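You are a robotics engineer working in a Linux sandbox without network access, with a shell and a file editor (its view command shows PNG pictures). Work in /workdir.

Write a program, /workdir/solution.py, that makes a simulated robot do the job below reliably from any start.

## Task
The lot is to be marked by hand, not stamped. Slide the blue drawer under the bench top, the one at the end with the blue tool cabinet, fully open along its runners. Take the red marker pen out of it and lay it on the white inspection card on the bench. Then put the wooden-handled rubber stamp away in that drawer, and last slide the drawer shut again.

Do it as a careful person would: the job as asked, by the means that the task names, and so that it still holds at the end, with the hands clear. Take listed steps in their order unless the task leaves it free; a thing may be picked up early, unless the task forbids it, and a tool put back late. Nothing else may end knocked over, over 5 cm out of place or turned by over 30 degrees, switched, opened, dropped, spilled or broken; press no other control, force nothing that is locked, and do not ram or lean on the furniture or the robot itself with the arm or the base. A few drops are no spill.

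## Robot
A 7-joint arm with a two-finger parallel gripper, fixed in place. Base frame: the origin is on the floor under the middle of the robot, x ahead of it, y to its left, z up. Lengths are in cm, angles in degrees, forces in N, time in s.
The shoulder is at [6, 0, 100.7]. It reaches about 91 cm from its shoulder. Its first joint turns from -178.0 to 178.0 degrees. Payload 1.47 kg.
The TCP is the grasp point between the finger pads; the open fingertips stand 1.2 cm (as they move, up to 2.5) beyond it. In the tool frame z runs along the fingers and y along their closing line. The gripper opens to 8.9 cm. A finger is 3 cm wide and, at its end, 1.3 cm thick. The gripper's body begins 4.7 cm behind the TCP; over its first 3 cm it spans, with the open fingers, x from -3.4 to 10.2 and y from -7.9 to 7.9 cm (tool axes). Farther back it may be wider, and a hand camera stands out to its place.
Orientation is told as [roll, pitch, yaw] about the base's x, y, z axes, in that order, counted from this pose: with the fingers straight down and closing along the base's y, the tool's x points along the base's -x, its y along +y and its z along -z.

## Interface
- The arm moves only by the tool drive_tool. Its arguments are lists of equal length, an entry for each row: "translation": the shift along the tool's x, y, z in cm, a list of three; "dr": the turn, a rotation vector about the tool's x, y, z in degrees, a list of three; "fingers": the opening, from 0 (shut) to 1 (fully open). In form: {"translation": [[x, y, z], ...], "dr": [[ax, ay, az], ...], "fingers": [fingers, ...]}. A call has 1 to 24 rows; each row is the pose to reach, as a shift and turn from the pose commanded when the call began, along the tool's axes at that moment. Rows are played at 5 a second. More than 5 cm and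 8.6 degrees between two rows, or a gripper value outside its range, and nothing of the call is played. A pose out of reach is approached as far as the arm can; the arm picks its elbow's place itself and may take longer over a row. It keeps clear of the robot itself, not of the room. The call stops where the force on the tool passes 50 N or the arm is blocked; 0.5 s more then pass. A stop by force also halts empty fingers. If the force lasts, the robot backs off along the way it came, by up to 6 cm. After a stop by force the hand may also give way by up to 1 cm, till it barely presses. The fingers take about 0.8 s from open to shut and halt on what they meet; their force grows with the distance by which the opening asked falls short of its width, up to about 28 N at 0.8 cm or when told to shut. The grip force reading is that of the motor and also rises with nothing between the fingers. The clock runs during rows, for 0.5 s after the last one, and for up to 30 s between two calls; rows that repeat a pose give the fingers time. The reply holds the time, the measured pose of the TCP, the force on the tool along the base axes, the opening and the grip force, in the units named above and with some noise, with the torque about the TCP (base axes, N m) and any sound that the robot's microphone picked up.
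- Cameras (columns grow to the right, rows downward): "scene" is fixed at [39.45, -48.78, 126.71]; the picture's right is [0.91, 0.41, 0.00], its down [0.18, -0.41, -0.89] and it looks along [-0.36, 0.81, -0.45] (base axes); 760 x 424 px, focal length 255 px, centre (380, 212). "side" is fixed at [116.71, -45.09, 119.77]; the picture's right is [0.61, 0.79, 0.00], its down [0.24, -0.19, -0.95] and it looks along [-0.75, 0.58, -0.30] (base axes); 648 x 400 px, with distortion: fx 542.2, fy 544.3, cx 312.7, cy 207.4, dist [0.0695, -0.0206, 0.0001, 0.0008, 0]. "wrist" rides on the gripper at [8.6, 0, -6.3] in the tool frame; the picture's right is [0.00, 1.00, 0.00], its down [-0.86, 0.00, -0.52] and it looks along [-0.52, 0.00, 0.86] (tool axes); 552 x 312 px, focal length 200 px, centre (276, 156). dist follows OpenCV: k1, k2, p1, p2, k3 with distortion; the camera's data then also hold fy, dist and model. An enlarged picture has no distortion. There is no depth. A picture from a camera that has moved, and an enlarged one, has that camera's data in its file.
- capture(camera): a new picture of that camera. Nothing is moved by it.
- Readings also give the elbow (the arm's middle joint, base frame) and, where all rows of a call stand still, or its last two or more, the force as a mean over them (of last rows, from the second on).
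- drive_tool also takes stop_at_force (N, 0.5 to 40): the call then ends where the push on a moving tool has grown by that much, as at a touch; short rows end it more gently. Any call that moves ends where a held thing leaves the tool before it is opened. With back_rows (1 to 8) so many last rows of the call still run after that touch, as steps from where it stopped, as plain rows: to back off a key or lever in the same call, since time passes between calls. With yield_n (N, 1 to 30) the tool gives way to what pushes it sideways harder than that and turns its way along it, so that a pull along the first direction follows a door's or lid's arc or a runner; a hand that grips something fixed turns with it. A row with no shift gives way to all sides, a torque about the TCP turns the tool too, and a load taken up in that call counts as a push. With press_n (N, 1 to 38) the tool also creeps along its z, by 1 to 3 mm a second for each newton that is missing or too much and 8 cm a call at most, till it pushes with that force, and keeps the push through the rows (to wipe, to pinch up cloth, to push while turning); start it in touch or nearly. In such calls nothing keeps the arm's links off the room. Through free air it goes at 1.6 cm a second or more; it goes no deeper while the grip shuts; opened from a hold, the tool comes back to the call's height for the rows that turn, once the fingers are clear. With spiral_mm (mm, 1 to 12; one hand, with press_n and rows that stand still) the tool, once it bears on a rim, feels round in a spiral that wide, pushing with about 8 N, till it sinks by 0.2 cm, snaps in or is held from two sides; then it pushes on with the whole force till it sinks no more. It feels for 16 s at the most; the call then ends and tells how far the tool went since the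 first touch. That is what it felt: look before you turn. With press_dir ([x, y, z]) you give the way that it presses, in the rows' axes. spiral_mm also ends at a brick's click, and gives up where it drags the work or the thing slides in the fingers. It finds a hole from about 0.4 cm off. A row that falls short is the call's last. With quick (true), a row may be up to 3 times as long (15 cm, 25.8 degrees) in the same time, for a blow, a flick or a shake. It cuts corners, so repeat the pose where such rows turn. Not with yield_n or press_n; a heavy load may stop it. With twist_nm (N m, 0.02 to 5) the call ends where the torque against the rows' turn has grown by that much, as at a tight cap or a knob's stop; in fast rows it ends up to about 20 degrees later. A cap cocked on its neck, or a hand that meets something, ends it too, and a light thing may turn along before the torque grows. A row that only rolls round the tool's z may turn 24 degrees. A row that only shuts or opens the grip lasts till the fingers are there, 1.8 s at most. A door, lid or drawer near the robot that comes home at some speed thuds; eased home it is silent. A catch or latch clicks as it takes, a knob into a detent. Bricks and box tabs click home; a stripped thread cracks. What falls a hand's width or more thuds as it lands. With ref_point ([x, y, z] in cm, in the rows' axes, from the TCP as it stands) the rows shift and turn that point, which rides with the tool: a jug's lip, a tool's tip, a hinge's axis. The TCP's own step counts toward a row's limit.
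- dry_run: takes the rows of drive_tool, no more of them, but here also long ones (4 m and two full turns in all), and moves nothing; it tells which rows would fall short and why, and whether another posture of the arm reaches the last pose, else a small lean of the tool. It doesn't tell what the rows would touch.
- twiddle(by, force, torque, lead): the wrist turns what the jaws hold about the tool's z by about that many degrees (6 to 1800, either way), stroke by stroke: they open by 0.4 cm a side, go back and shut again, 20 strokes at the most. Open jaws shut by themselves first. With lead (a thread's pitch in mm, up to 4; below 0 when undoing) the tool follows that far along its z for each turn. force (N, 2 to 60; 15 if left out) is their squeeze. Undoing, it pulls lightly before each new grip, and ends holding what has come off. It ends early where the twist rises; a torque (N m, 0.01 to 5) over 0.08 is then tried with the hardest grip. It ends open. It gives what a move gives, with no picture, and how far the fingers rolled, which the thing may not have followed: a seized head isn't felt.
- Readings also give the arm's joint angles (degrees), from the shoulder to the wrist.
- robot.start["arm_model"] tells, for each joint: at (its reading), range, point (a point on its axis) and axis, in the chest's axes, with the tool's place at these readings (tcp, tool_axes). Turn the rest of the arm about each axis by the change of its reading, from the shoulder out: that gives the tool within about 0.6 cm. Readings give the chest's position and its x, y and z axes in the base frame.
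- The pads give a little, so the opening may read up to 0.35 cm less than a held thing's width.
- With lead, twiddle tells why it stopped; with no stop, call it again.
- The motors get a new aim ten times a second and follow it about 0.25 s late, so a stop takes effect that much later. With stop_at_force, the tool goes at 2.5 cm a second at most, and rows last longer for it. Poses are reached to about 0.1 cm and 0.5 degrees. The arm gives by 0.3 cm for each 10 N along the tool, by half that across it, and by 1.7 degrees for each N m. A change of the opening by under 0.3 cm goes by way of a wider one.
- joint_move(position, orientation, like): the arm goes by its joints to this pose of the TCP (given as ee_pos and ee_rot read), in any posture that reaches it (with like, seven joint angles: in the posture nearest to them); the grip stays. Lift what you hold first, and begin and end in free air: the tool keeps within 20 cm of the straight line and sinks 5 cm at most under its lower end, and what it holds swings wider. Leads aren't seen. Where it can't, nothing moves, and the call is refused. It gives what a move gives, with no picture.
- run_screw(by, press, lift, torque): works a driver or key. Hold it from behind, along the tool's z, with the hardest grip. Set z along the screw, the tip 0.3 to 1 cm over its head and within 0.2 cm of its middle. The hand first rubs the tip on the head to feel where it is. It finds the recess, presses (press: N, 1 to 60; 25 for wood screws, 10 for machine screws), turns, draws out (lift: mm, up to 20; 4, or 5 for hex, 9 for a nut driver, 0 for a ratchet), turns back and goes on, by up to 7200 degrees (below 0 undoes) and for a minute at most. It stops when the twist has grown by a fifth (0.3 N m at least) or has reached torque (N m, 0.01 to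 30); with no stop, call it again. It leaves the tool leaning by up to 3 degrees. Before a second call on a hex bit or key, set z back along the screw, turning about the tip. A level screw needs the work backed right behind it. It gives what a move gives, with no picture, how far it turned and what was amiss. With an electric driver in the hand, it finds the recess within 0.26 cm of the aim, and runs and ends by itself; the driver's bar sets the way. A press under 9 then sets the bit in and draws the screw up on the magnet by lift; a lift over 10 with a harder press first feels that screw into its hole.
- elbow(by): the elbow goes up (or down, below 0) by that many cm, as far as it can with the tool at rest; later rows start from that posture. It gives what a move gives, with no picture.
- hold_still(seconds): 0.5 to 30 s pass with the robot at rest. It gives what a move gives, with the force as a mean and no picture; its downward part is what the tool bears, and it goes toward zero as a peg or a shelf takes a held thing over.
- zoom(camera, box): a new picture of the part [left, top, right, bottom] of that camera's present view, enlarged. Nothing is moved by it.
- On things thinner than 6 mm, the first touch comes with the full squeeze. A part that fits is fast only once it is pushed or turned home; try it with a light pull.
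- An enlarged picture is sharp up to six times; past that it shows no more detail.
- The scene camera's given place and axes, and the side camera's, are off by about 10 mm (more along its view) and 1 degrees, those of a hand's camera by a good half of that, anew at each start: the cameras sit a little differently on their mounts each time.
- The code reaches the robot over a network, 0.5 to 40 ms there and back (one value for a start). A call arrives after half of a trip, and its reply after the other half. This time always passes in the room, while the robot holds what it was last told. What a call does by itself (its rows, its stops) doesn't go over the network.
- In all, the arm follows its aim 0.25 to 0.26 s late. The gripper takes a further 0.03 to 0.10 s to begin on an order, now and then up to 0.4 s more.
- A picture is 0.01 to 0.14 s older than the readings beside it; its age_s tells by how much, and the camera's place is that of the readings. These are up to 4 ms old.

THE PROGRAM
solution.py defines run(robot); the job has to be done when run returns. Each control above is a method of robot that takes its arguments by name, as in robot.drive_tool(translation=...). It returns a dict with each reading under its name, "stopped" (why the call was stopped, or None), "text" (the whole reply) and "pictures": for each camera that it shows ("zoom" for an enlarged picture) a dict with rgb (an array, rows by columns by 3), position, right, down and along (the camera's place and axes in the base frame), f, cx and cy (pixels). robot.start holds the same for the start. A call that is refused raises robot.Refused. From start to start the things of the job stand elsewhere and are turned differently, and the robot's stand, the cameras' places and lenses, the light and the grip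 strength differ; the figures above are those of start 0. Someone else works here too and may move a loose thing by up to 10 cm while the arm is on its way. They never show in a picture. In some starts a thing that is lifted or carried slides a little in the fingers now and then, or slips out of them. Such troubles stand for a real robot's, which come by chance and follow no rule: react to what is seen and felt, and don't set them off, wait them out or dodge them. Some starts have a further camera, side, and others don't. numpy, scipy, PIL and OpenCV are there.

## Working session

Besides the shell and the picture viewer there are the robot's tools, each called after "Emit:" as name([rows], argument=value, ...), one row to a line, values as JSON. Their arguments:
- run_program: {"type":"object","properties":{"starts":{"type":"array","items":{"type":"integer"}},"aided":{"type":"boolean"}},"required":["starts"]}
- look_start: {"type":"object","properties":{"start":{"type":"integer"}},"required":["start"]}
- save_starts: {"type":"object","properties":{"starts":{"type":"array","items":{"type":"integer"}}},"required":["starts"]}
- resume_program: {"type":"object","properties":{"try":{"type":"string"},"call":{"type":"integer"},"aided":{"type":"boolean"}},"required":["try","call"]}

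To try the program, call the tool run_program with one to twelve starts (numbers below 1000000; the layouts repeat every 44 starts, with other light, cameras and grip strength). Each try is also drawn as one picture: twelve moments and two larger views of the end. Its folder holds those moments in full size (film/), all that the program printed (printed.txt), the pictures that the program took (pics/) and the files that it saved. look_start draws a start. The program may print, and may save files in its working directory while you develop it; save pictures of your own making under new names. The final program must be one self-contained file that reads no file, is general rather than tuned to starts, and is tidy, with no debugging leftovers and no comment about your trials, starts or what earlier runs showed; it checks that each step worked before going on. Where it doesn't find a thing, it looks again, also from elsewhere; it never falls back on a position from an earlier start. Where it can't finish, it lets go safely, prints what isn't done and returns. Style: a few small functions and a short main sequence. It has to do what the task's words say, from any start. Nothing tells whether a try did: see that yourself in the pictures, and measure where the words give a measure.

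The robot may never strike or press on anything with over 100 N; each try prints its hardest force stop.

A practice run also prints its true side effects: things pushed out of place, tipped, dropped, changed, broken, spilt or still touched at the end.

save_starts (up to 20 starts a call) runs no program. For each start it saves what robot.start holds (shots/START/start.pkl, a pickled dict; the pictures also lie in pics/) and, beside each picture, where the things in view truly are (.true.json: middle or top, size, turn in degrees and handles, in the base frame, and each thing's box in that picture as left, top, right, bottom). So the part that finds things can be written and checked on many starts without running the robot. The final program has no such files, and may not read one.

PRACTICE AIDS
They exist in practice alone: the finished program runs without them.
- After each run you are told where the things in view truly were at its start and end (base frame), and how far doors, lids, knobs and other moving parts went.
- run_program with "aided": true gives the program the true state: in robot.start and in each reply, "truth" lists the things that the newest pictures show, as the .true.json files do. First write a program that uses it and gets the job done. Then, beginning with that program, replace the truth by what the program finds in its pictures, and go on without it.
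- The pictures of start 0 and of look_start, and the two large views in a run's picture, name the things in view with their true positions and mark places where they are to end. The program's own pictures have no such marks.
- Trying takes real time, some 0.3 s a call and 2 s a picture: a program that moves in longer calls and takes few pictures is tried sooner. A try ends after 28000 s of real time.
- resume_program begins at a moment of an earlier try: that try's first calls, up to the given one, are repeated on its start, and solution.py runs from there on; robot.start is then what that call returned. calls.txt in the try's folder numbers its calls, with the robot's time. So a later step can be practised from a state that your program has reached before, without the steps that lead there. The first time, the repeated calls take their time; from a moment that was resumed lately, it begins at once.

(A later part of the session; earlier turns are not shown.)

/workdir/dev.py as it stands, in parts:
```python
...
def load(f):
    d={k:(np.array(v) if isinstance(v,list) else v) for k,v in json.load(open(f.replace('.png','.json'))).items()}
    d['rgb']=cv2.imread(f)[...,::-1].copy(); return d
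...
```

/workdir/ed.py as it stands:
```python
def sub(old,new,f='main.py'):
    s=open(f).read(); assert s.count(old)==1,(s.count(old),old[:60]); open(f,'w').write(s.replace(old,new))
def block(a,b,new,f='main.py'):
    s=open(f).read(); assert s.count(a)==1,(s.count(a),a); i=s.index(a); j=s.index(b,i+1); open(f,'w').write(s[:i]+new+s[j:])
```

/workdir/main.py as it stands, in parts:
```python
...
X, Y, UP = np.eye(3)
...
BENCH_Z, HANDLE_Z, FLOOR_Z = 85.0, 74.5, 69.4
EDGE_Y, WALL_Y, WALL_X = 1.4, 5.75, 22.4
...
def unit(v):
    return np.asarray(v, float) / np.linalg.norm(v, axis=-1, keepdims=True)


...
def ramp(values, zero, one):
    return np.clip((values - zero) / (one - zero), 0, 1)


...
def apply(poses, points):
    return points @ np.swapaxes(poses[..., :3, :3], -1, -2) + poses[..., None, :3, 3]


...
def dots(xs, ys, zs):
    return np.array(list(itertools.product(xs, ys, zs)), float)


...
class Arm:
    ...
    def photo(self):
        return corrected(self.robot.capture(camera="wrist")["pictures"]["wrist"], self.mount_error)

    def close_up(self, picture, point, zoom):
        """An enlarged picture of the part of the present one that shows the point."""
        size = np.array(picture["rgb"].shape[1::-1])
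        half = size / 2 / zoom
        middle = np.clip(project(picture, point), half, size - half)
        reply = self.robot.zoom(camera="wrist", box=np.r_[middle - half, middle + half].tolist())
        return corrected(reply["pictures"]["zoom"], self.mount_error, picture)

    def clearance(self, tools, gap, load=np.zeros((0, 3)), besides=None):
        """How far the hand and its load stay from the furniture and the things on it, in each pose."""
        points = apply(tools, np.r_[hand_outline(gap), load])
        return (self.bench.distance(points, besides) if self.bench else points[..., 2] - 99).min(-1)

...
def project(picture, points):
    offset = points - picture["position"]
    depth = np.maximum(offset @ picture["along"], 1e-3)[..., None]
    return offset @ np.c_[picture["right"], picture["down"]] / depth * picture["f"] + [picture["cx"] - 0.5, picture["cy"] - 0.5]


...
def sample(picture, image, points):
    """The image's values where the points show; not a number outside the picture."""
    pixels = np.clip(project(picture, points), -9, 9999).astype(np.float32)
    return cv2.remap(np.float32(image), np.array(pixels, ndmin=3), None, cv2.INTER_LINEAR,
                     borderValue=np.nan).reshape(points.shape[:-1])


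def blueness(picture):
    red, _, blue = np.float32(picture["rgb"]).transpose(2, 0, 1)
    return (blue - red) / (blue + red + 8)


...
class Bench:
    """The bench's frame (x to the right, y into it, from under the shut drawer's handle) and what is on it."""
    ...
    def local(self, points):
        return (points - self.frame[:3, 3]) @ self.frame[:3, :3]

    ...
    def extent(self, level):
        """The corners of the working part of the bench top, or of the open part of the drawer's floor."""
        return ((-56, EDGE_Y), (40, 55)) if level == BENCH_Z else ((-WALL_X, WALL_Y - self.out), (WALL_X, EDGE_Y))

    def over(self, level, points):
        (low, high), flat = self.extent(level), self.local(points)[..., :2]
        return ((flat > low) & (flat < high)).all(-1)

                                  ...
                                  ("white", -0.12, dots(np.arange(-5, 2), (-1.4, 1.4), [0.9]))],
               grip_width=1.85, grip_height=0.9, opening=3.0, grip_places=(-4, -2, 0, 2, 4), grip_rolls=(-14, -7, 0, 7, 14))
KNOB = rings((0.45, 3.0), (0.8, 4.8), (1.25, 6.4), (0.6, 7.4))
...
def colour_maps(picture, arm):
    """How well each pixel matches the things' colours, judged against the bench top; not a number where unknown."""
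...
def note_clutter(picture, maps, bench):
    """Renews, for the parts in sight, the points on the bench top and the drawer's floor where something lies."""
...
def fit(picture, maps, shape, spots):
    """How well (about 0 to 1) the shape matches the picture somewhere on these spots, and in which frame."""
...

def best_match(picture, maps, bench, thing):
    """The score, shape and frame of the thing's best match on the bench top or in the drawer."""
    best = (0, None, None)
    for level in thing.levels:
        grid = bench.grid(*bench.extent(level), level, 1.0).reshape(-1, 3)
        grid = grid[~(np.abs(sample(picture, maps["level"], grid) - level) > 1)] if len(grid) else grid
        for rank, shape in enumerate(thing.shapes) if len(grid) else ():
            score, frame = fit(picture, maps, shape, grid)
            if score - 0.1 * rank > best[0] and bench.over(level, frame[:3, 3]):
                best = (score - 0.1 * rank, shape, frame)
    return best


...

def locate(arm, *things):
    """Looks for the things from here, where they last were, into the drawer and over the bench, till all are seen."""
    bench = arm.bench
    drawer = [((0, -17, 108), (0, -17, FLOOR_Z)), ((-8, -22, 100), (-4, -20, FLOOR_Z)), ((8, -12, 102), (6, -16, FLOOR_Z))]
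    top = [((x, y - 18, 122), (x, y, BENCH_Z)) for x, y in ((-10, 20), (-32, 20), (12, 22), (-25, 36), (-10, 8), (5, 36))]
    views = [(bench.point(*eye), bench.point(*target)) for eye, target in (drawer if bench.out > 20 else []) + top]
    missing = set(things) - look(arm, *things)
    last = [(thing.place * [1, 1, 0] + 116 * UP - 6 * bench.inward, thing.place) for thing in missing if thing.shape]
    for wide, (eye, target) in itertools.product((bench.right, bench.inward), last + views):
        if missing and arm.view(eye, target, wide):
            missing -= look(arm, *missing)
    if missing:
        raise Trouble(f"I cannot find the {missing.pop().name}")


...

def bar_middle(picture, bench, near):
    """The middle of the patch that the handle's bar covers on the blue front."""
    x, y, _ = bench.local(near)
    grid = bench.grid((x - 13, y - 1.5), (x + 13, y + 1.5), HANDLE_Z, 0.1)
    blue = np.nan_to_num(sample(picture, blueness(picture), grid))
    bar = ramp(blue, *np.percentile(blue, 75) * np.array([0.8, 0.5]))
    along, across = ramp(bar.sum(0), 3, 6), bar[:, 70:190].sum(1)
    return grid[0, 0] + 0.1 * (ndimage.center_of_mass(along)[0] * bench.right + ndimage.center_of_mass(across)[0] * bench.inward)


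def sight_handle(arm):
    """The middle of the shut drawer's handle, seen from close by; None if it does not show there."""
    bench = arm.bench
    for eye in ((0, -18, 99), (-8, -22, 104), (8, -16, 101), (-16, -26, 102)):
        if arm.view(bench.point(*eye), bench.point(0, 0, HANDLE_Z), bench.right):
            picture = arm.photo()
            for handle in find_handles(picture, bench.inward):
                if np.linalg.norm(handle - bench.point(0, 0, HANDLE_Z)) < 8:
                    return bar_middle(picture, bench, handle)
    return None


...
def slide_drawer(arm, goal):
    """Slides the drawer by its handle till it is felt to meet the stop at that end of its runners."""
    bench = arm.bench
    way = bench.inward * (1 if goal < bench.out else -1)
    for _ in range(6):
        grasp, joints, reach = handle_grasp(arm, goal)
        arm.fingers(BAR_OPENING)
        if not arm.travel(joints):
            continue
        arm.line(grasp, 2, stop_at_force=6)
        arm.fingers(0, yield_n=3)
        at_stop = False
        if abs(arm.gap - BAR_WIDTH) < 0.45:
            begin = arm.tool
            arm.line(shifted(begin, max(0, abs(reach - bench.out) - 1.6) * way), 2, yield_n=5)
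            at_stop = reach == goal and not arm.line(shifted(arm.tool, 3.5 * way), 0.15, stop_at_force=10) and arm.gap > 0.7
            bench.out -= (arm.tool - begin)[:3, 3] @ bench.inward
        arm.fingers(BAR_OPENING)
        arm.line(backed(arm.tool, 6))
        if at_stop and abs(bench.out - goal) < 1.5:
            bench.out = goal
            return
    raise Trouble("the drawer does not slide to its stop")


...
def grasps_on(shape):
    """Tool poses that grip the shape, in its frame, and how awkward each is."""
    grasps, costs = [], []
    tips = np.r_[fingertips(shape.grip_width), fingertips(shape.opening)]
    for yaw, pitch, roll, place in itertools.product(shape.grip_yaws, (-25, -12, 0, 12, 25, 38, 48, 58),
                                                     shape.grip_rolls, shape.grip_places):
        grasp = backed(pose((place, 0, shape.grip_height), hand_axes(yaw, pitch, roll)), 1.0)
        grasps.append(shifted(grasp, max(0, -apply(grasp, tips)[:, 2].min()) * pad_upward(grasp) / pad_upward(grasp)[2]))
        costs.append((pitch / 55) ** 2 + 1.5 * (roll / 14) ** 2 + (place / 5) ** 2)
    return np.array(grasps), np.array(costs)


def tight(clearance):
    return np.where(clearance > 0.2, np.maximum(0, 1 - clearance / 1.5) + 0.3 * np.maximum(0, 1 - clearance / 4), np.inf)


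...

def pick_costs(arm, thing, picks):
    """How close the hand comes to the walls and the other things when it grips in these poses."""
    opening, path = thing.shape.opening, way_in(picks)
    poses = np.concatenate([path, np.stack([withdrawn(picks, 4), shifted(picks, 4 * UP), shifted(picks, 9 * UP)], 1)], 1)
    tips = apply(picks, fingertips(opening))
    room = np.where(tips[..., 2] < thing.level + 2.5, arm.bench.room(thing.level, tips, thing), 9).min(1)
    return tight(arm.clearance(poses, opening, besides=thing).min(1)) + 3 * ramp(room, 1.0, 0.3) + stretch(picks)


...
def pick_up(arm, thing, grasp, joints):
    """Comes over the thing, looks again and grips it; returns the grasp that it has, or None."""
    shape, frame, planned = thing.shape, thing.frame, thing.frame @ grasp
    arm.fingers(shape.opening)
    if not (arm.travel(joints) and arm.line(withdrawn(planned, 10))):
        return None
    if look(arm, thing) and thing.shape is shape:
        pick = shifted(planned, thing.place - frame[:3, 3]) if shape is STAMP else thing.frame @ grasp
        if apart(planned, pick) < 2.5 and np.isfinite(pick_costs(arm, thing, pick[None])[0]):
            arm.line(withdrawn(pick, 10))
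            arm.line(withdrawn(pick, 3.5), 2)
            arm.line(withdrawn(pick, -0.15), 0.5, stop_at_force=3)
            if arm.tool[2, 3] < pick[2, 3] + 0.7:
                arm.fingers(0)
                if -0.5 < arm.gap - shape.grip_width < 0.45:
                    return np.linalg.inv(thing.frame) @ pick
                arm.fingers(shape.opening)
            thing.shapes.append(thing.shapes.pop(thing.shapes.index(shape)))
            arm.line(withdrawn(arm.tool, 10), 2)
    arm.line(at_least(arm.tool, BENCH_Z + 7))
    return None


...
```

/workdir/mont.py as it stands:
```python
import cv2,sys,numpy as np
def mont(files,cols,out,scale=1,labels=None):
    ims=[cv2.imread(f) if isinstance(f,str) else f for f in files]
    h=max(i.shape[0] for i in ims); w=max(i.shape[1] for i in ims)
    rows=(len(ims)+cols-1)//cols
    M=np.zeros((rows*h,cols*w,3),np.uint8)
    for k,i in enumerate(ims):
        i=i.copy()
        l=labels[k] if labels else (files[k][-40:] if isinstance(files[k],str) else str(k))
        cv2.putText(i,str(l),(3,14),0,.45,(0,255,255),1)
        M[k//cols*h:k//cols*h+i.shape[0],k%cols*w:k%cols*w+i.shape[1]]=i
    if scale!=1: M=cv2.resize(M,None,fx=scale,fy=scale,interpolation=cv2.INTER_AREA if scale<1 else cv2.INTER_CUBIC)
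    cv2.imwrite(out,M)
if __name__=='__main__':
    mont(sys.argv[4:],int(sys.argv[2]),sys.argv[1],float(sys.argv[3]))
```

View /workdir/v/a.png

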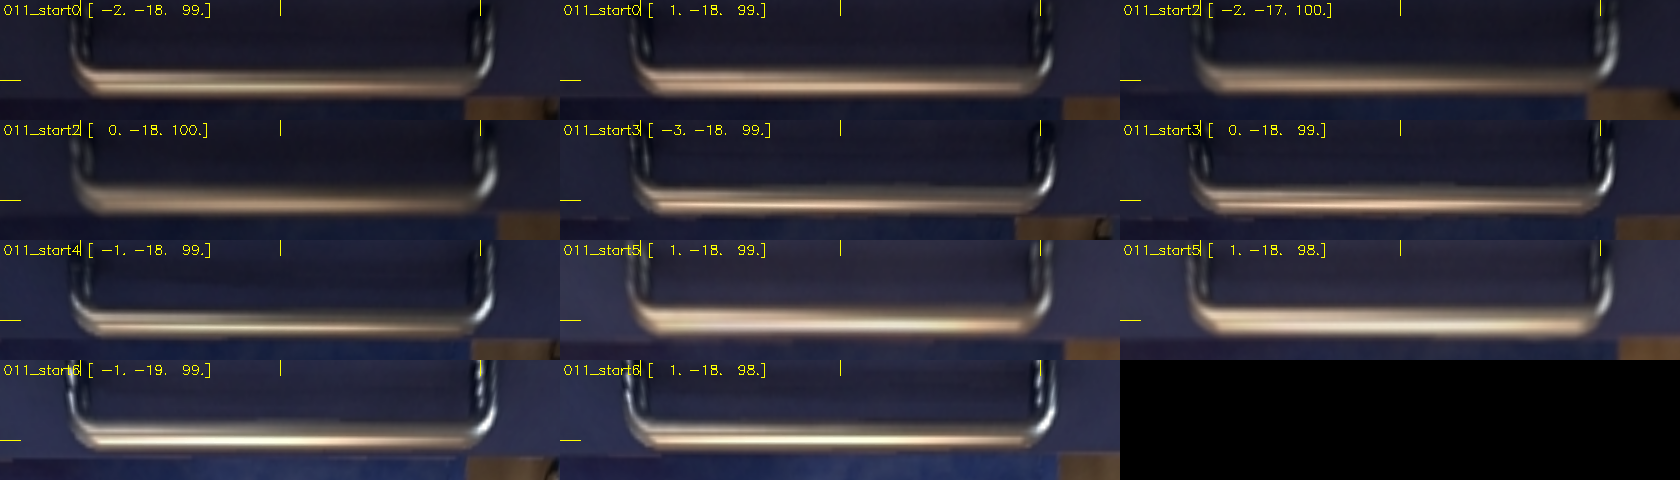

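View /workdir/v/b.png

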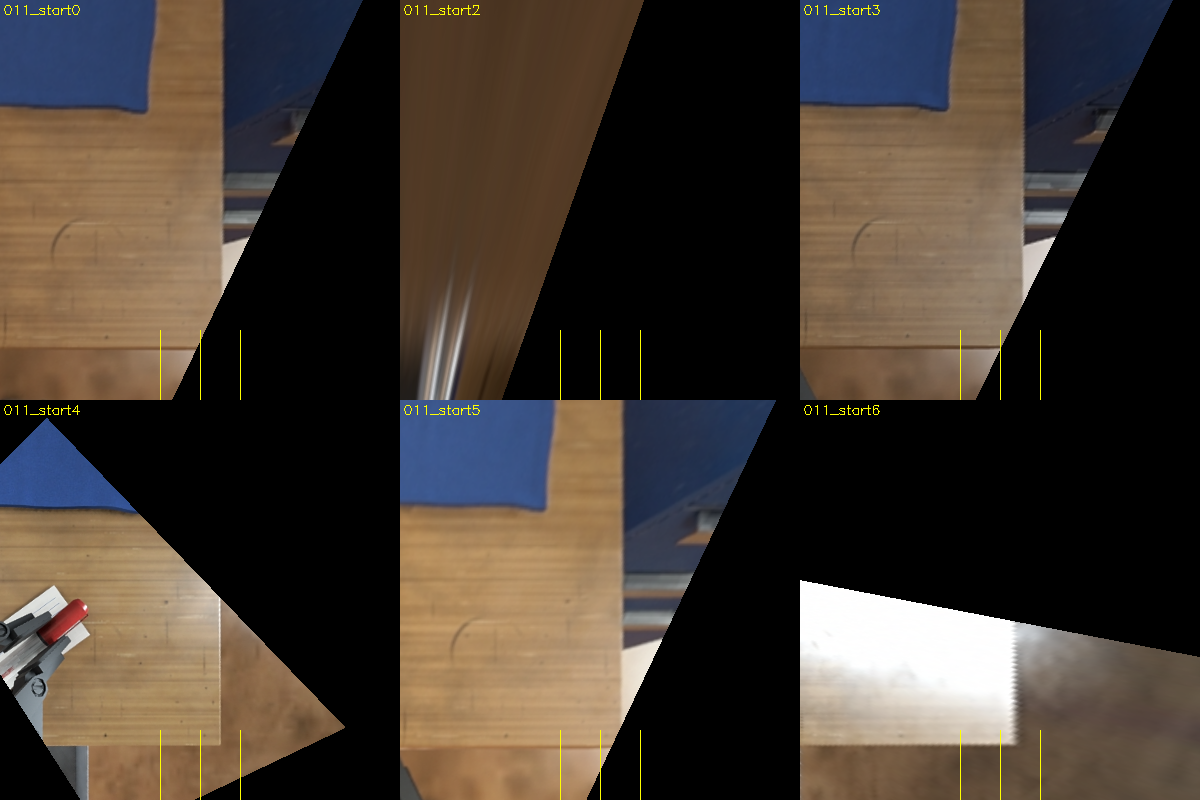

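```bash
cd /workdir && python3 - <<'E'
from ed import *
block('def bar_middle(','def sight_handle(','''def bar_middle(picture, bench, near):
    """The middle of the patch that the handle's bar covers on the blue front."""
    x, y, _ = bench.local(near)
    grid = bench.grid((x - 14, y - 1.5), (x + 14, y + 1.5), HANDLE_Z, 0.1)
    blue = np.nan_to_num(sample(picture, blueness(picture), grid))
    bar = ramp(blue, *np.percentile(blue, 75) * np.array([0.8, 0.5]))
    row = ndimage.center_of_mass(bar[:, 80:200].sum(1))[0]
    column = ndimage.center_of_mass(bar[round(row):round(row) + 3].sum(0))[0]
    return grid[0, 0] + 0.1 * (column * bench.right + row * bench.inward)


''')
sub('((-56, EDGE_Y), (40, 55))','((-56, EDGE_Y), (36.5, 55))')
E
cat > t21.py <<'E'
import sys,glob; exec(open('lk.py').read().split("if __name__")[0])
R=[]
for f in sorted(glob.glob('runs/01[1-9]_*/handles.pkl')):
    for p,fr,n,t in pickle.load(open(f,'rb')):
        if t is None: continue
        b=Bench(fr[:3,3],fr[:3,1]); R.append(((bar_middle(p,b,n)-t['handles'][0])@fr[:3,:3])[:2]); 
R=np.array(R); print(R.T if len(R)<30 else '', R.mean(0), R.std(0), np.abs(R).max(0))
E
python3 t21.py; for s in 2 3 5 6; do echo == $s; grep -v "see#" runs/011_start$s/log.txt | grep -v "stop drive_tool {'stop_at_force': [23]}" | cut -c1-150; done
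```

```text
[[-0.03  0.03  0.16  0.13  0.01 -0.05 -0.01 -0.07 -0.13 -0.    0.19]
 [-0.17 -0.09  0.03  0.01 -0.02 -0.04 -0.18 -0.07 -0.06  0.14  0.19]] [ 0.02 -0.02] [0.1  0.11] [0.19 0.19]
== 2
    0 bench_direction 44.7 n1 (0s)
    7 find_bench n2 shoulder [-66.  -38.6 100.7] (1s)
   17 mount_error [-0.72 -0.31 -0.25 -0.28 -0.37  0.33] doubt 0.103 n4 (1s)
   23 mount_error [-0.73 -0.55 -0.53 -0.38 -0.41 -0.2 ] doubt 0.016 n5 (2s)
   32 sight_handle err [0.82 0.02 0.  ] dir 0.05 (1s)
   32 handle_grasp out 0.0 reach 38.0 tilt 67 j [-34.  58.   2.  80.  93.  53. -49.] (1s)
   46   stop drive_tool {'stop_at_force': 10} stopped in row 22: the force on the tool changed by as much as was asked; the commanded pose now lies on
   53 slide_drawer done (1s)
   58 plan_move marker  grasp [-0.6  0.3  3.2] tilt 39 -> [-9.5 17.  85.1] carry z 88 (3s)
   76 pick_up True gap 1.68 (1s)
   76 plan_move marker held grasp [-0.6  0.3  3.2] tilt 39 -> [-9.5 17.  85.1] carry z 88 (1s)
   85 carry True gap 1.68 at [-9.9 16.4 91.8] (0s)
   85 plan_move marker held grasp [-0.6  0.3  3.2] tilt 39 -> [-9.5 17.  85.1] carry z 89 (0s)
   87 carry True gap 1.68 at [-9.8 16.3 90.7] (0s)
  101 plan_move stamp  grasp [0.6 0.2 7. ] tilt 38 -> [-13.9 -16.2  69.4] carry z 88 (2s)
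  115 pick_up True gap 3.10 (1s)
  115 plan_move stamp held grasp [0.6 0.2 7. ] tilt 38 -> [-13.9 -16.2  69.4] carry z 88 (1s)
  123 carry True gap 3.10 at [-13.8 -16.7  95.5] (0s)
  123 plan_move stamp held grasp [0.6 0.2 7. ] tilt 38 -> [-13.9 -16.2  69.4] carry z 89 (0s)
  126 carry True gap 3.10 at [-14.  -16.7  79. ] (0s)
  133 handle_grasp out 38.0 reach 0.0 tilt 59 j [-69.  61.   1.  68.  61.  75. 135.] (1s)
  152   stop drive_tool {'stop_at_force': 10} stopped in row 21: the force on the tool changed by as much as was asked; the commanded pose now lies on
  160 slide_drawer done (1s)
  166 sight_handle err [1.32 0.01 0.  ] dir 0.05 (1s)
== 3
    0 bench_direction 90.3 n1 (0s)
    6 find_bench n2 shoulder [-54.1 -31.3 100.7] (1s)
   14 mount_error [-0.53  0.25 -0.34 -0.13  0.38  0.67] doubt 0.021 n4 (2s)
   21 sight_handle err [ 0.92 -0.02  0.  ] dir -0.05 (1s)
   21 handle_grasp out 0.0 reach 38.0 tilt 58 j [  6.  44.   1.  97.  73.  61. -44.] (1s)
   36   stop drive_tool {'stop_at_force': 10} stopped in row 20: the force on the tool changed by as much as was asked; the commanded pose now lies on
   43 slide_drawer done (1s)
   52 plan_move marker  grasp [-2.   0.5  3.1] tilt 14 -> [-18.  11.  85.] carry z 88 (4s)
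   65 pick_up False gap 3.03 (0s)
   65 plan_move marker  grasp [-3.6  0.6  3.5] tilt 28 -> [-24.  11.  85.] carry z 88 (3s)
   82 pick_up True gap 1.67 (1s)
   82 plan_move marker held grasp [-3.6  0.6  3.5] tilt 28 -> [-24.  11.  85.] carry z 88 (1s)
   89 carry True gap 1.67 at [-27.4   9.8  92. ] (0s)
   89 plan_move marker held grasp [-3.6  0.6  3.5] tilt 28 -> [-24.  11.  85.] carry z 89 (1s)
   91 carry True gap 1.67 at [-27.5   9.9  91. ] (0s)
  102 plan_move marker  grasp [-2.6  0.   2.9] tilt 38 -> [-2.8 33.9 85.1] carry z 96 (2s)
  119 pick_up True gap 1.68 (1s)
  119 plan_move marker held grasp [-2.6  0.   2.9] tilt 38 -> [-2.8 33.9 85.1] carry z 96 (0s)
  125 carry True gap 1.68 at [-3.9 31.6 98.3] (0s)
  125 plan_move marker held grasp [-2.6  0.   2.9] tilt 38 -> [-2.8 33.9 85.1] carry z 92 (0s)
  129 carry True gap 1.68 at [-3.8 31.5 91.3] (0s)
  129 plan_move marker held grasp [-2.6  0.   2.9] tilt 38 -> [-2.6 34.  85.1] carry z 88 (1s)
  132 carry True gap 1.68 at [-3.8 31.7 90.4] (0s)
  137 plan_move stamp  grasp [ 0.4 -0.   7.1] tilt 25 -> [  1.1 -16.2  69.4] carry z 88 (2s)
  154 pick_up True gap 3.08 (1s)
  154 plan_move stamp held grasp [0.4 0.  7.1] tilt 25 -> [  1.1 -16.2  69.4] carry z 88 (1s)
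  161 carry True gap 3.08 at [  1.  -16.6  95.5] (0s)
  161 plan_move stamp held grasp [0.4 0.  7.1] tilt 25 -> [  1.1 -16.2  69.4] carry z 88 (1s)
  164 carry True gap 3.08 at [  0.9 -16.7  79. ] (0s)
  171 handle_grasp out 38.0 reach 0.0 tilt 58 j [-32.  61.   1.  65.  46.  92. -46.] (1s)
  187   stop drive_tool {'stop_at_force': 10} stopped in row 19: the force on the tool changed by as much as was asked; the commanded pose now lies on
  187   text heard: thud
  193 slide_drawer done (1s)
  196 sight_handle err [ 0.6  -0.04  0.  ] dir -0.05 (1s)
== 5
    0 bench_direction 44.6 n1 (0s)
    3 find_bench n2 shoulder [-58.7 -27.1 100.7] (1s)
   11 mount_error [ 0.18 -0.05  0.62  0.04 -0.55 -0.13] doubt 0.021 n4 (1s)
   17 sight_handle err [ 0.79 -0.08  0.  ] dir -0.05 (1s)
   17 handle_grasp out 0.0 reach 38.0 tilt 67 j [-44.  41.   1. 109.  94.  60. -64.] (1s)
   31   stop drive_tool {'stop_at_force': 10} stopped in row 20: the force on the tool changed by as much as was asked; the commanded pose now lies on
   38 slide_drawer done (1s)
   42 plan_move None (0s)
   58 roll_inward  (1s)
   58 plan_move marker  grasp [2.4 0.3 3.2] tilt 26 -> [-8.6 13.  85.1] carry z 88 (3s)
   68 pick_up False gap 3.01 (0s)
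   68 plan_move marker  grasp [2.4 0.3 3.2] tilt 26 -> [-8.6 13.  85.1] carry z 88 (2s)
   75 pick_up False gap 3.01 (0s)
   75 plan_move marker  grasp [4.2 0.3 3. ] tilt 14 -> [-8.6 13.  85.1] carry z 88 (2s)
   87 pick_up True gap 1.78 (1s)
   87 plan_move marker held grasp [4.2 0.3 3. ] tilt 14 -> [-8.6 13.  85.1] carry z 88 (0s)
   95 carry True gap 1.78 at [-6.3  9.4 91.5] (0s)
   95 plan_move marker held grasp [4.2 0.3 3. ] tilt 14 -> [-8.8 13.2 85.1] carry z 88 (0s)
   98 carry True gap 1.78 at [-6.7  9.6 90.8] (0s)
  111 plan_move stamp  grasp [0.  0.  7.2] tilt 0 -> [-16.4 -16.2  69.4] carry z 88 (1s)
  120 pick_up False gap 5.87 (1s)
  124 plan_move stamp  grasp [0.  0.  7.2] tilt 0 -> [-16.4 -16.2  69.4] carry z 88 (2s)
  138 pick_up True gap 3.12 (1s)
  138 plan_move stamp held grasp [0.  0.  7.2] tilt 0 -> [-16.4 -16.2  69.4] carry z 88 (1s)
  144 carry True gap 3.12 at [-16.3 -16.3  95.8] (0s)
  144 plan_move stamp held grasp [0.  0.  7.2] tilt 0 -> [-16.4 -16.2  69.4] carry z 89 (0s)
  147 carry True gap 3.12 at [-16.5 -16.3  79.1] (0s)
  153 handle_grasp out 38.0 reach 0.0 tilt 50 j [-77.  63.   1.  57.  40.  92. -42.] (1s)
  169   stop drive_tool {'stop_at_force': 10} stopped in row 21: the force on the tool changed by as much as was asked; the commanded pose now lies on
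  169   text heard: thud
  176 slide_drawer done (1s)
  180 sight_handle err [ 0.79 -0.06  0.  ] dir -0.05 (1s)
== 6
    0 bench_direction 44.1 n1 (0s)
    2 find_bench n2 shoulder [-56.  -27.3 100.7] (1s)
   11 mount_error [-0.    0.22  0.52 -0.15 -0.77 -0.15] doubt 0.015 n4 (2s)
   17 sight_handle err [1.04 0.14 0.  ] dir -0.35 (1s)
   17 handle_grasp out 0.0 reach 38.0 tilt 67 j [-43.  41.   1. 109.  94.  60. -64.] (1s)
   32   stop drive_tool {'stop_at_force': 10} stopped in row 22: the force on the tool changed by as much as was asked; the commanded pose now lies on
   40 slide_drawer done (1s)
   43 plan_move marker  grasp [2.2 0.  2.7] tilt 12 -> [-20.4   7.5  85.1] carry z 96 (2s)
   56 pick_up True gap 2.01 (0s)
   56 plan_move marker held grasp [2.2 0.  2.7] tilt 12 -> [-20.4   7.5  85.1] carry z 96 (1s)
   64 carry True gap 2.01 at [-21.8   9.3  98.1] (0s)
   64 plan_move marker held grasp [2.2 0.  2.7] tilt 12 -> [-20.4   7.5  85.1] carry z 92 (1s)
   68 carry True gap 2.01 at [-21.7   9.2  91.2] (0s)
   68 plan_move marker held grasp [2.2 0.  2.7] tilt 12 -> [-36.  23.  85.] carry z 96 (0s)
   75 carry True gap 2.01 at [-35.3  25.1  98.2] (0s)
   75 plan_move marker held grasp [2.2 0.  2.7] tilt 12 -> [-20.2   7.2  85.1] carry z 92 (1s)
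   81 carry True gap 2.01 at [-22.2   8.1  91.3] (0s)
   81 plan_move marker held grasp [2.2 0.  2.7] tilt 12 -> [-36.  23.  85.] carry z 89 (1s)
   88 carry True gap 2.01 at [-35.4  25.1  90.1] (0s)
   93 plan_move marker  grasp [-2.2  0.   2.7] tilt 12 -> [-20.3   6.9  85.1] carry z 88 (2s)
  106 pick_up True gap 1.68 (1s)
  106 plan_move marker held grasp [-2.2  0.   2.7] tilt 12 -> [-20.3   6.9  85.1] carry z 88 (1s)
  111 carry True gap 1.68 at [-20.    4.6  91.2] (0s)
  111 plan_move marker held grasp [-2.2  0.   2.7] tilt 12 -> [-20.3   7.6  85.1] carry z 88 (0s)
  114 carry True gap 1.68 at [-20.    5.4  90.4] (0s)
  120 plan_move stamp  grasp [0.  0.  7.2] tilt 0 -> [-16.4 -23.8  69.4] carry z 88 (2s)
  137 pick_up True gap 3.10 (1s)
  137 plan_move stamp held grasp [0.  0.  7.2] tilt 0 -> [-16.4 -23.8  69.4] carry z 88 (1s)
  144 carry True gap 3.10 at [-16.4 -23.7  95.6] (0s)
  144 plan_move stamp held grasp [0.  0.  7.2] tilt 0 -> [-16.4 -23.8  69.4] carry z 88 (1s)
  146 carry True gap 3.10 at [-16.5 -23.7  79.1] (0s)
  153 handle_grasp out 38.0 reach 0.0 tilt 50 j [-77.  62.   1.  58.  41.  91. 138.] (1s)
  170   stop drive_tool {'stop_at_force': 10} stopped in row 20: the force on the tool changed by as much as was asked; the commanded pose now lies on
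  177 slide_drawer done (1s)
  184 sight_handle err [1.58 0.19 0.  ] dir -0.35 (1s)
```

```bash
cd /workdir && sed -n '/slide_drawer done/,$p' runs/011_start6/log.txt | cut -c1-130 | head -48; echo; sed -n '/slide_drawer done/,$p' runs/011_start5/log.txt | cut -c1-130 | head -44
```

```text
   40 slide_drawer done (1s)
   40   see#4 marker f200 0.00   
   43   see#5 marker f200 0.95  [ -2.5 -27.3  69.4] yaw 141 err [-0.05  0.03] -0 tilt 0
   43   see#6 marker f356 1.01  [ -2.5 -27.4  69.4] yaw 141 err [-0.04 -0.05] -0 tilt 0
   43 plan_move marker  grasp [2.2 0.  2.7] tilt 12 -> [-20.4   7.5  85.1] carry z 96 (2s)
   50   see#7 marker f200 0.81  [ -2.5 -27.3  69.4] yaw 140 err [-0.11  0.01] -1 tilt 0
   52   stop drive_tool {'stop_at_force': 3} stopped in row 8: the force on the tool changed by as much as was asked; the commande
   56 pick_up True gap 2.01 (0s)
   56 plan_move marker held grasp [2.2 0.  2.7] tilt 12 -> [-20.4   7.5  85.1] carry z 96 (1s)
   64 carry True gap 2.01 at [-21.8   9.3  98.1] (0s)
   64   see#8 card f200 0.73  [-20.4   7.5  85. ] yaw 81 err [-0.1   0.27] 0 tilt 0
   64   see#9 stamp f200 0.76  [-10.8  12.8  85. ] yaw -161 err [-0.4   0.11] 7 tilt 0
   64   see#10 stamp f483 0.79  [-10.6  12.8  85. ] yaw 19 err [-0.16  0.1 ] 6 tilt 0
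   64 plan_move marker held grasp [2.2 0.  2.7] tilt 12 -> [-20.4   7.5  85.1] carry z 92 (1s)
   68 carry True gap 2.01 at [-21.7   9.2  91.2] (0s)
   68   see#11 card f200 0.59  [29.1 10.2 85. ] yaw -25 err [49.39  2.97] 74 tilt 0
   68   see#12 card f518 0.58  [28.7 10.5 85. ] yaw -25 err [49.05  3.31] 73 tilt 0
   68   see#13 stamp f200 0.66  [-12.8  13.   85. ] yaw -175 err [-2.35  0.38] -7 tilt 0
   68   see#14 stamp f362 0.68  [-12.8  12.9  85. ] yaw -169 err [-2.33  0.21] -1 tilt 0
   68 plan_move marker held grasp [2.2 0.  2.7] tilt 12 -> [-36.  23.  85.] carry z 96 (0s)
   75 carry True gap 2.01 at [-35.3  25.1  98.2] (0s)
   75   see#15 card f200 0.98  [-20.2   7.2  85. ] yaw -99 err [ 0.08 -0.04] -0 tilt 0
   75   see#16 card f309 0.97  [-20.2   7.2  85. ] yaw 82 err [ 0.14 -0.03] 1 tilt 0
   75   see#17 stamp f200 0.38  [-12.2  13.9  85. ] yaw 153 err [-1.77  1.23] -39 tilt 0
   75   see#18 stamp f673 0.41 FALLEN [-10.4  11.9  85. ] yaw 152 err [ 0.02 -0.75] -40 tilt 0
   75 plan_move marker held grasp [2.2 0.  2.7] tilt 12 -> [-20.2   7.2  85.1] carry z 92 (1s)
   81 carry True gap 2.01 at [-22.2   8.1  91.3] (0s)
   81   see#19 card f200 0.59  [31.5 28.3 85. ] yaw 13 err [51.83 21.1 ] -68 tilt 0
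   81   see#20 card f588 0.63  [29.5 27.2 85. ] yaw -171 err [49.81 19.93] -72 tilt 0
   81   see#21 stamp f200 0.40 FALLEN [-10.1  12.7  85. ] yaw -170 err [0.31 0.  ] -3 tilt 0
   81   see#22 stamp f463 0.46 FALLEN [-10.4  12.3  85. ] yaw -178 err [ 0.05 -0.38] -10 tilt 0
   81 plan_move marker held grasp [2.2 0.  2.7] tilt 12 -> [-36.  23.  85.] carry z 89 (1s)
   88 carry True gap 2.01 at [-35.4  25.1  90.1] (0s)
   88   stop drive_tool {'stop_at_force': 3} stopped in row 9: the force on the tool changed by as much as was asked; the commande
   93   see#23 marker f200 0.96  [-36.   22.8  85. ] yaw 75 err [-0.01 -0.04] -1 tilt 0
   93   see#24 card f200 0.97  [-20.2   7.   85. ] yaw -99 err [ 0.12 -0.25] -0 tilt 0
   93   see#25 card f304 0.97  [-20.3   6.9  85. ] yaw 81 err [-0.02 -0.33] -1 tilt 0
   93 plan_move marker  grasp [-2.2  0.   2.7] tilt 12 -> [-20.3   6.9  85.1] carry z 88 (2s)
  100   see#26 marker f200 1.06  [-35.9  22.8  85. ] yaw 75 err [ 0.04 -0.09] -1 tilt 0
  103   stop drive_tool {'stop_at_force': 3} stopped in row 8: the force on the tool changed by as much as was asked; the commande
  106 pick_up True gap 1.68 (1s)
  106 plan_move marker held grasp [-2.2  0.   2.7] tilt 12 -> [-20.3   6.9  85.1] carry z 88 (1s)
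  111 carry True gap 1.68 at [-20.    4.6  91.2] (0s)
  111   see#27 card f200 0.59  [-20.3   7.6  85. ] yaw -99 err [0.04 0.36] -1 tilt 0
  111   see#28 stamp f200 0.46 FALLEN [-10.1  12.8  85. ] yaw -157 err [0.36 0.12] 11 tilt 0
  111   see#29 stamp f349 0.48 FALLEN [-10.1  12.7  85. ] yaw -157 err [0.3  0.06] 10 tilt 0
  111 plan_move marker held grasp [-2.2  0.   2.7] tilt 12 -> [-20.3   7.6  85.1] carry z 88 (0s)
  114 carry True gap 1.68 at [-20.    5.4  90.4] (0s)

   38 slide_drawer done (1s)
   38   see#4 marker f200 0.00   
   42   see#5 marker f200 0.50  [ -9.7 -29.2  69.4] yaw 15 err [-0.29  0.36] -1 tilt 0
   42   see#6 marker f370 0.61  [ -9.6 -29.4  69.4] yaw 16 err [-0.17  0.14] -0 tilt 0
   42 plan_move None (0s)
   48   see#7 marker f200 0.96  [ -9.7 -29.4  69.4] yaw 16 err [-0.24  0.18] -0 tilt 0
   50   stop drive_tool {'stop_at_force': 2} stopped in row 5: the force on the tool changed by as much as was asked; the commande
   58 roll_inward  (1s)
   58   see#8 marker f200 1.02  [-10.3 -27.7  69.4] yaw 15 err [-0.17 -0.03] 0 tilt 126
   58 plan_move marker  grasp [2.4 0.3 3.2] tilt 26 -> [-8.6 13.  85.1] carry z 88 (3s)
   66   see#9 marker f200 0.64  [-10.3 -27.9  69.4] yaw 15 err [-0.18 -0.15] 0 tilt 126
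   68 pick_up False gap 3.01 (0s)
   68   see#10 marker f200 0.72  [-10.3 -27.8  69.4] yaw 15 err [-0.18 -0.11] 0 tilt 126
   68 plan_move marker  grasp [2.4 0.3 3.2] tilt 26 -> [-8.6 13.  85.1] carry z 88 (2s)
   74   see#11 marker f200 0.76  [-10.4 -27.9  69.4] yaw 15 err [-0.22 -0.16] -0 tilt 126
   75 pick_up False gap 3.01 (0s)
   75   see#12 marker f200 0.65  [-10.4 -27.8  69.4] yaw 15 err [-0.24 -0.11] -0 tilt 126
   75 plan_move marker  grasp [4.2 0.3 3. ] tilt 14 -> [-8.6 13.  85.1] carry z 88 (2s)
   81   see#13 marker f200 0.75  [-10.4 -27.9  69.4] yaw 15 err [-0.21 -0.14] -0 tilt 126
   83   stop drive_tool {'stop_at_force': 3} stopped in row 7: the force on the tool changed by as much as was asked; the commande
   87 pick_up True gap 1.78 (1s)
   87 plan_move marker held grasp [4.2 0.3 3. ] tilt 14 -> [-8.6 13.  85.1] carry z 88 (0s)
   95 carry True gap 1.78 at [-6.3  9.4 91.5] (0s)
   95   see#14 card f200 0.57  [-8.8 13.2 85. ] yaw -34 err [-0.26  0.14] -0 tilt 0
   95   see#15 stamp f200 0.39 FALLEN [-29.7  26.2  85. ] yaw 52 err [-8.53  9.06] -55 tilt 0
   95   see#16 stamp f777 0.42 FALLEN [-27.   24.3  85. ] yaw 47 err [-5.81  7.13] -60 tilt 0
   95 plan_move marker held grasp [4.2 0.3 3. ] tilt 14 -> [-8.8 13.2 85.1] carry z 88 (0s)
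   98 carry True gap 1.78 at [-6.7  9.6 90.8] (0s)
   98   stop drive_tool {'stop_at_force': 3} stopped in row 9: the force on the tool changed by as much as was asked; the commande
  104   see#17 marker f200 0.81  [-8.9 13.4 85. ] yaw -66 err [-0.34  0.29] -1 tilt 126
  104   see#18 card f200 0.82  [-8.6 13.  85. ] yaw -35 err [-0.06 -0.07] -1 tilt 0
  104   see#19 stamp f200 0.46 FALLEN [-33.4  26.5  85. ] yaw 149 err [-12.27   9.3 ] 42 tilt 0
  104   see#20 stamp f871 0.52 FALLEN [-32.9  25.6  85. ] yaw 135 err [-11.77   8.47] 28 tilt 0
  111   see#21 stamp f200 0.59  [-21.2  17.1  85. ] yaw 101 err [-0.02 -0.05] -6 tilt 0
  111   see#22 stamp f620 0.84  [-21.2  17.   85. ] yaw 110 err [-0.03 -0.13] 3 tilt 0
  111 plan_move stamp  grasp [0.  0.  7.2] tilt 0 -> [-16.4 -16.2  69.4] carry z 88 (1s)
  118   see#23 stamp f200 0.44  [-21.2  17.1  85. ] yaw -92 err [-0.06 -0.06] -19 tilt 0
  118   see#24 stamp f488 0.55  [-21.3  17.1  85. ] yaw 90 err [-0.09 -0.07] -17 tilt 0
  120 pick_up False gap 5.87 (1s)
  120   see#25 stamp f200 0.45  [-21.2  17.1  85. ] yaw -94 err [-0.06 -0.07] -21 tilt 0
  120   see#26 stamp f488 0.55  [-21.3  17.1  85. ] yaw 90 err [-0.13 -0.03] -17 tilt 0
  124   see#27 stamp f200 0.58  [-21.2  17.1  85. ] yaw -79 err [-0.08 -0.05] -6 tilt 0
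  124   see#28 stamp f621 0.85  [-21.2  17.   85. ] yaw -77 err [-0.07 -0.15] -4 tilt 0
  124 plan_move stamp  grasp [0.  0.  7.2] tilt 0 -> [-16.4 -16.2  69.4] carry z 88 (2s)
```

```bash
cd /workdir && python3 lk.py 011_start6:11,12,20,14,17,29 011_start5:20,24
```

```text
(no output)
```

View /workdir/v/a.png

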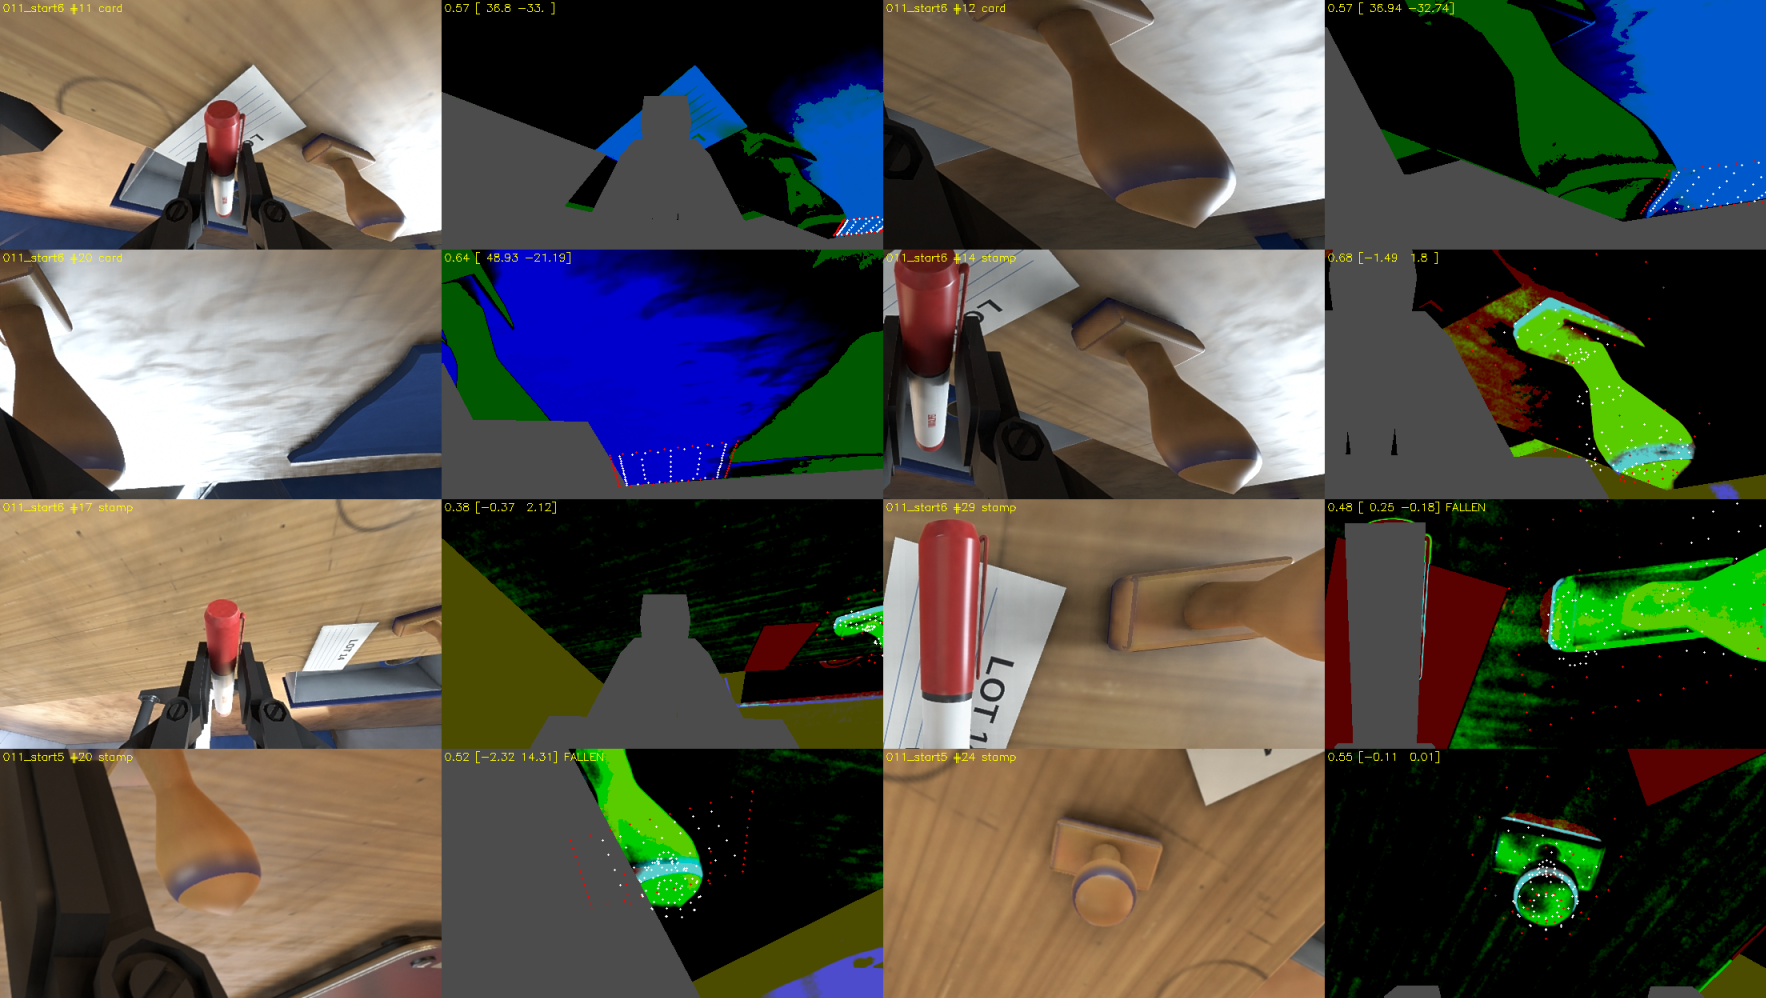

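```bash
cd /workdir && python3 - <<'E'
from ed import *
block('def best_match(','def locate(','''def well_seen(picture, shape, frames):
    """Whether the shape, in these frames, is seen from steeply enough above and lies within the picture."""
    corners = apply(frames, 0.8 * dots(*zip(*shape.box)))
    pixels = project(picture, corners)
    steep = unit(picture["position"] - corners)[..., 2].mean(-1) > 0.5
    return steep & ((pixels > 0) & (pixels < picture["rgb"].shape[1::-1])).all((-1, -2))


def best_match(picture, maps, bench, thing):
    """The score, shape and frame of the thing's best match on the bench top or in the drawer."""
    best = (0, None, None)
    for level in thing.levels:
        grid = bench.grid(*bench.extent(level), level, 1.0).reshape(-1, 3)
        grid = grid[~(np.abs(sample(picture, maps["level"], grid) - level) > 1)] if len(grid) else grid
        grid = grid[unit(picture["position"] - grid)[:, 2] > 0.45]
        for rank, shape in enumerate(thing.shapes) if len(grid) else ():
            score, frame = fit(picture, maps, shape, grid)
            if score - 0.1 * rank > best[0] and bench.over(level, frame[:3, 3]) and well_seen(picture, shape, frame):
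                best = (score - 0.1 * rank, shape, frame)
    return best


def convincing(thing, shape, frame):
    """The score that a match needs: less where the thing last was, more far from there."""
    if thing.shape is None:
        return 0.55
    distance = np.linalg.norm(frame[:3, 3] - thing.place)
    return 0.45 if distance < 1 and shape is thing.shape else 0.55 if distance < 13 else 0.62


def look(arm, *things):
    """Takes a picture from where the hand is; tells which of the things it shows, and notes their places."""
    picture, seen = arm.photo(), set()
    maps = colour_maps(picture, arm)
    note_clutter(picture, maps, arm.bench)
    for thing in things:
        score, shape, frame = best_match(picture, maps, arm.bench, thing)
        zoom = shape.detail * np.linalg.norm(frame[:3, 3] - picture["position"]) / picture["f"] if score > 0.28 else 0
        if zoom > 1.5:
            detail = arm.close_up(picture, frame[:3, 3] + shape.size[2] / 2 * UP, min(zoom, 5))
            score, shape, frame = best_match(detail, colour_maps(detail, arm), arm.bench, thing)
        if shape and score > convincing(thing, shape, frame):
            thing.shape, thing.frame = shape, frame
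            seen.add(thing)
    return seen


''')
sub('grip_rolls=(-14, -7, 0, 7, 14)','grip_rolls=(-10, -5, 0, 5, 10)')
sub('1.5 * (roll / 14) ** 2','(roll / 10) ** 2')
sub('def pick_costs(arm, thing, picks):','def pick_costs(arm, thing, picks, leeway=0.0):')
sub('return tight(arm.clearance(poses, opening, besides=thing).min(1)) + 3','return tight(arm.clearance(poses, opening, besides=thing).min(1) + leeway) + 3')
sub('pick_costs(arm, thing, pick[None])[0]','pick_costs(arm, thing, pick[None], leeway=0.25)[0]')
sub('3.5 * way), 0.15, stop','3.5 * way), 0.08, stop')
E
python3 ev.py '01[01]_*'; cat main.py harness.py > solution.py
```

```text
card wide 7 score pct [0.94 0.94 0.98] err [0.09 0.15 0.2 ]
    off: 011_start2:7(0.52,27.9,held)
card final 29 score pct [0.48 0.57 0.75] err [0.2  0.3  0.42]
    off: 011_start2:8(0.52,27.8,held)
marker wide 10 score pct [0.42 0.49 0.8 ] err [0.18 0.37 0.46]
    off: 
marker final 73 score pct [0.51 0.76 0.96] err [0.15 0.28 0.84]
    off: 
stamp wide 33 score pct [0.29 0.45 0.58] err [0.12 0.56 1.28]
    off: 010_start6:59(0.28,26.8,F,held) 011_start4:9(0.20,62.7,held) 011_start4:14(0.21,55.7) 011_start6:13(0.25,16.1,F,held)
stamp final 30 score pct [0.3  0.55 0.77] err [0.15 0.28 0.52]
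    off: 
```

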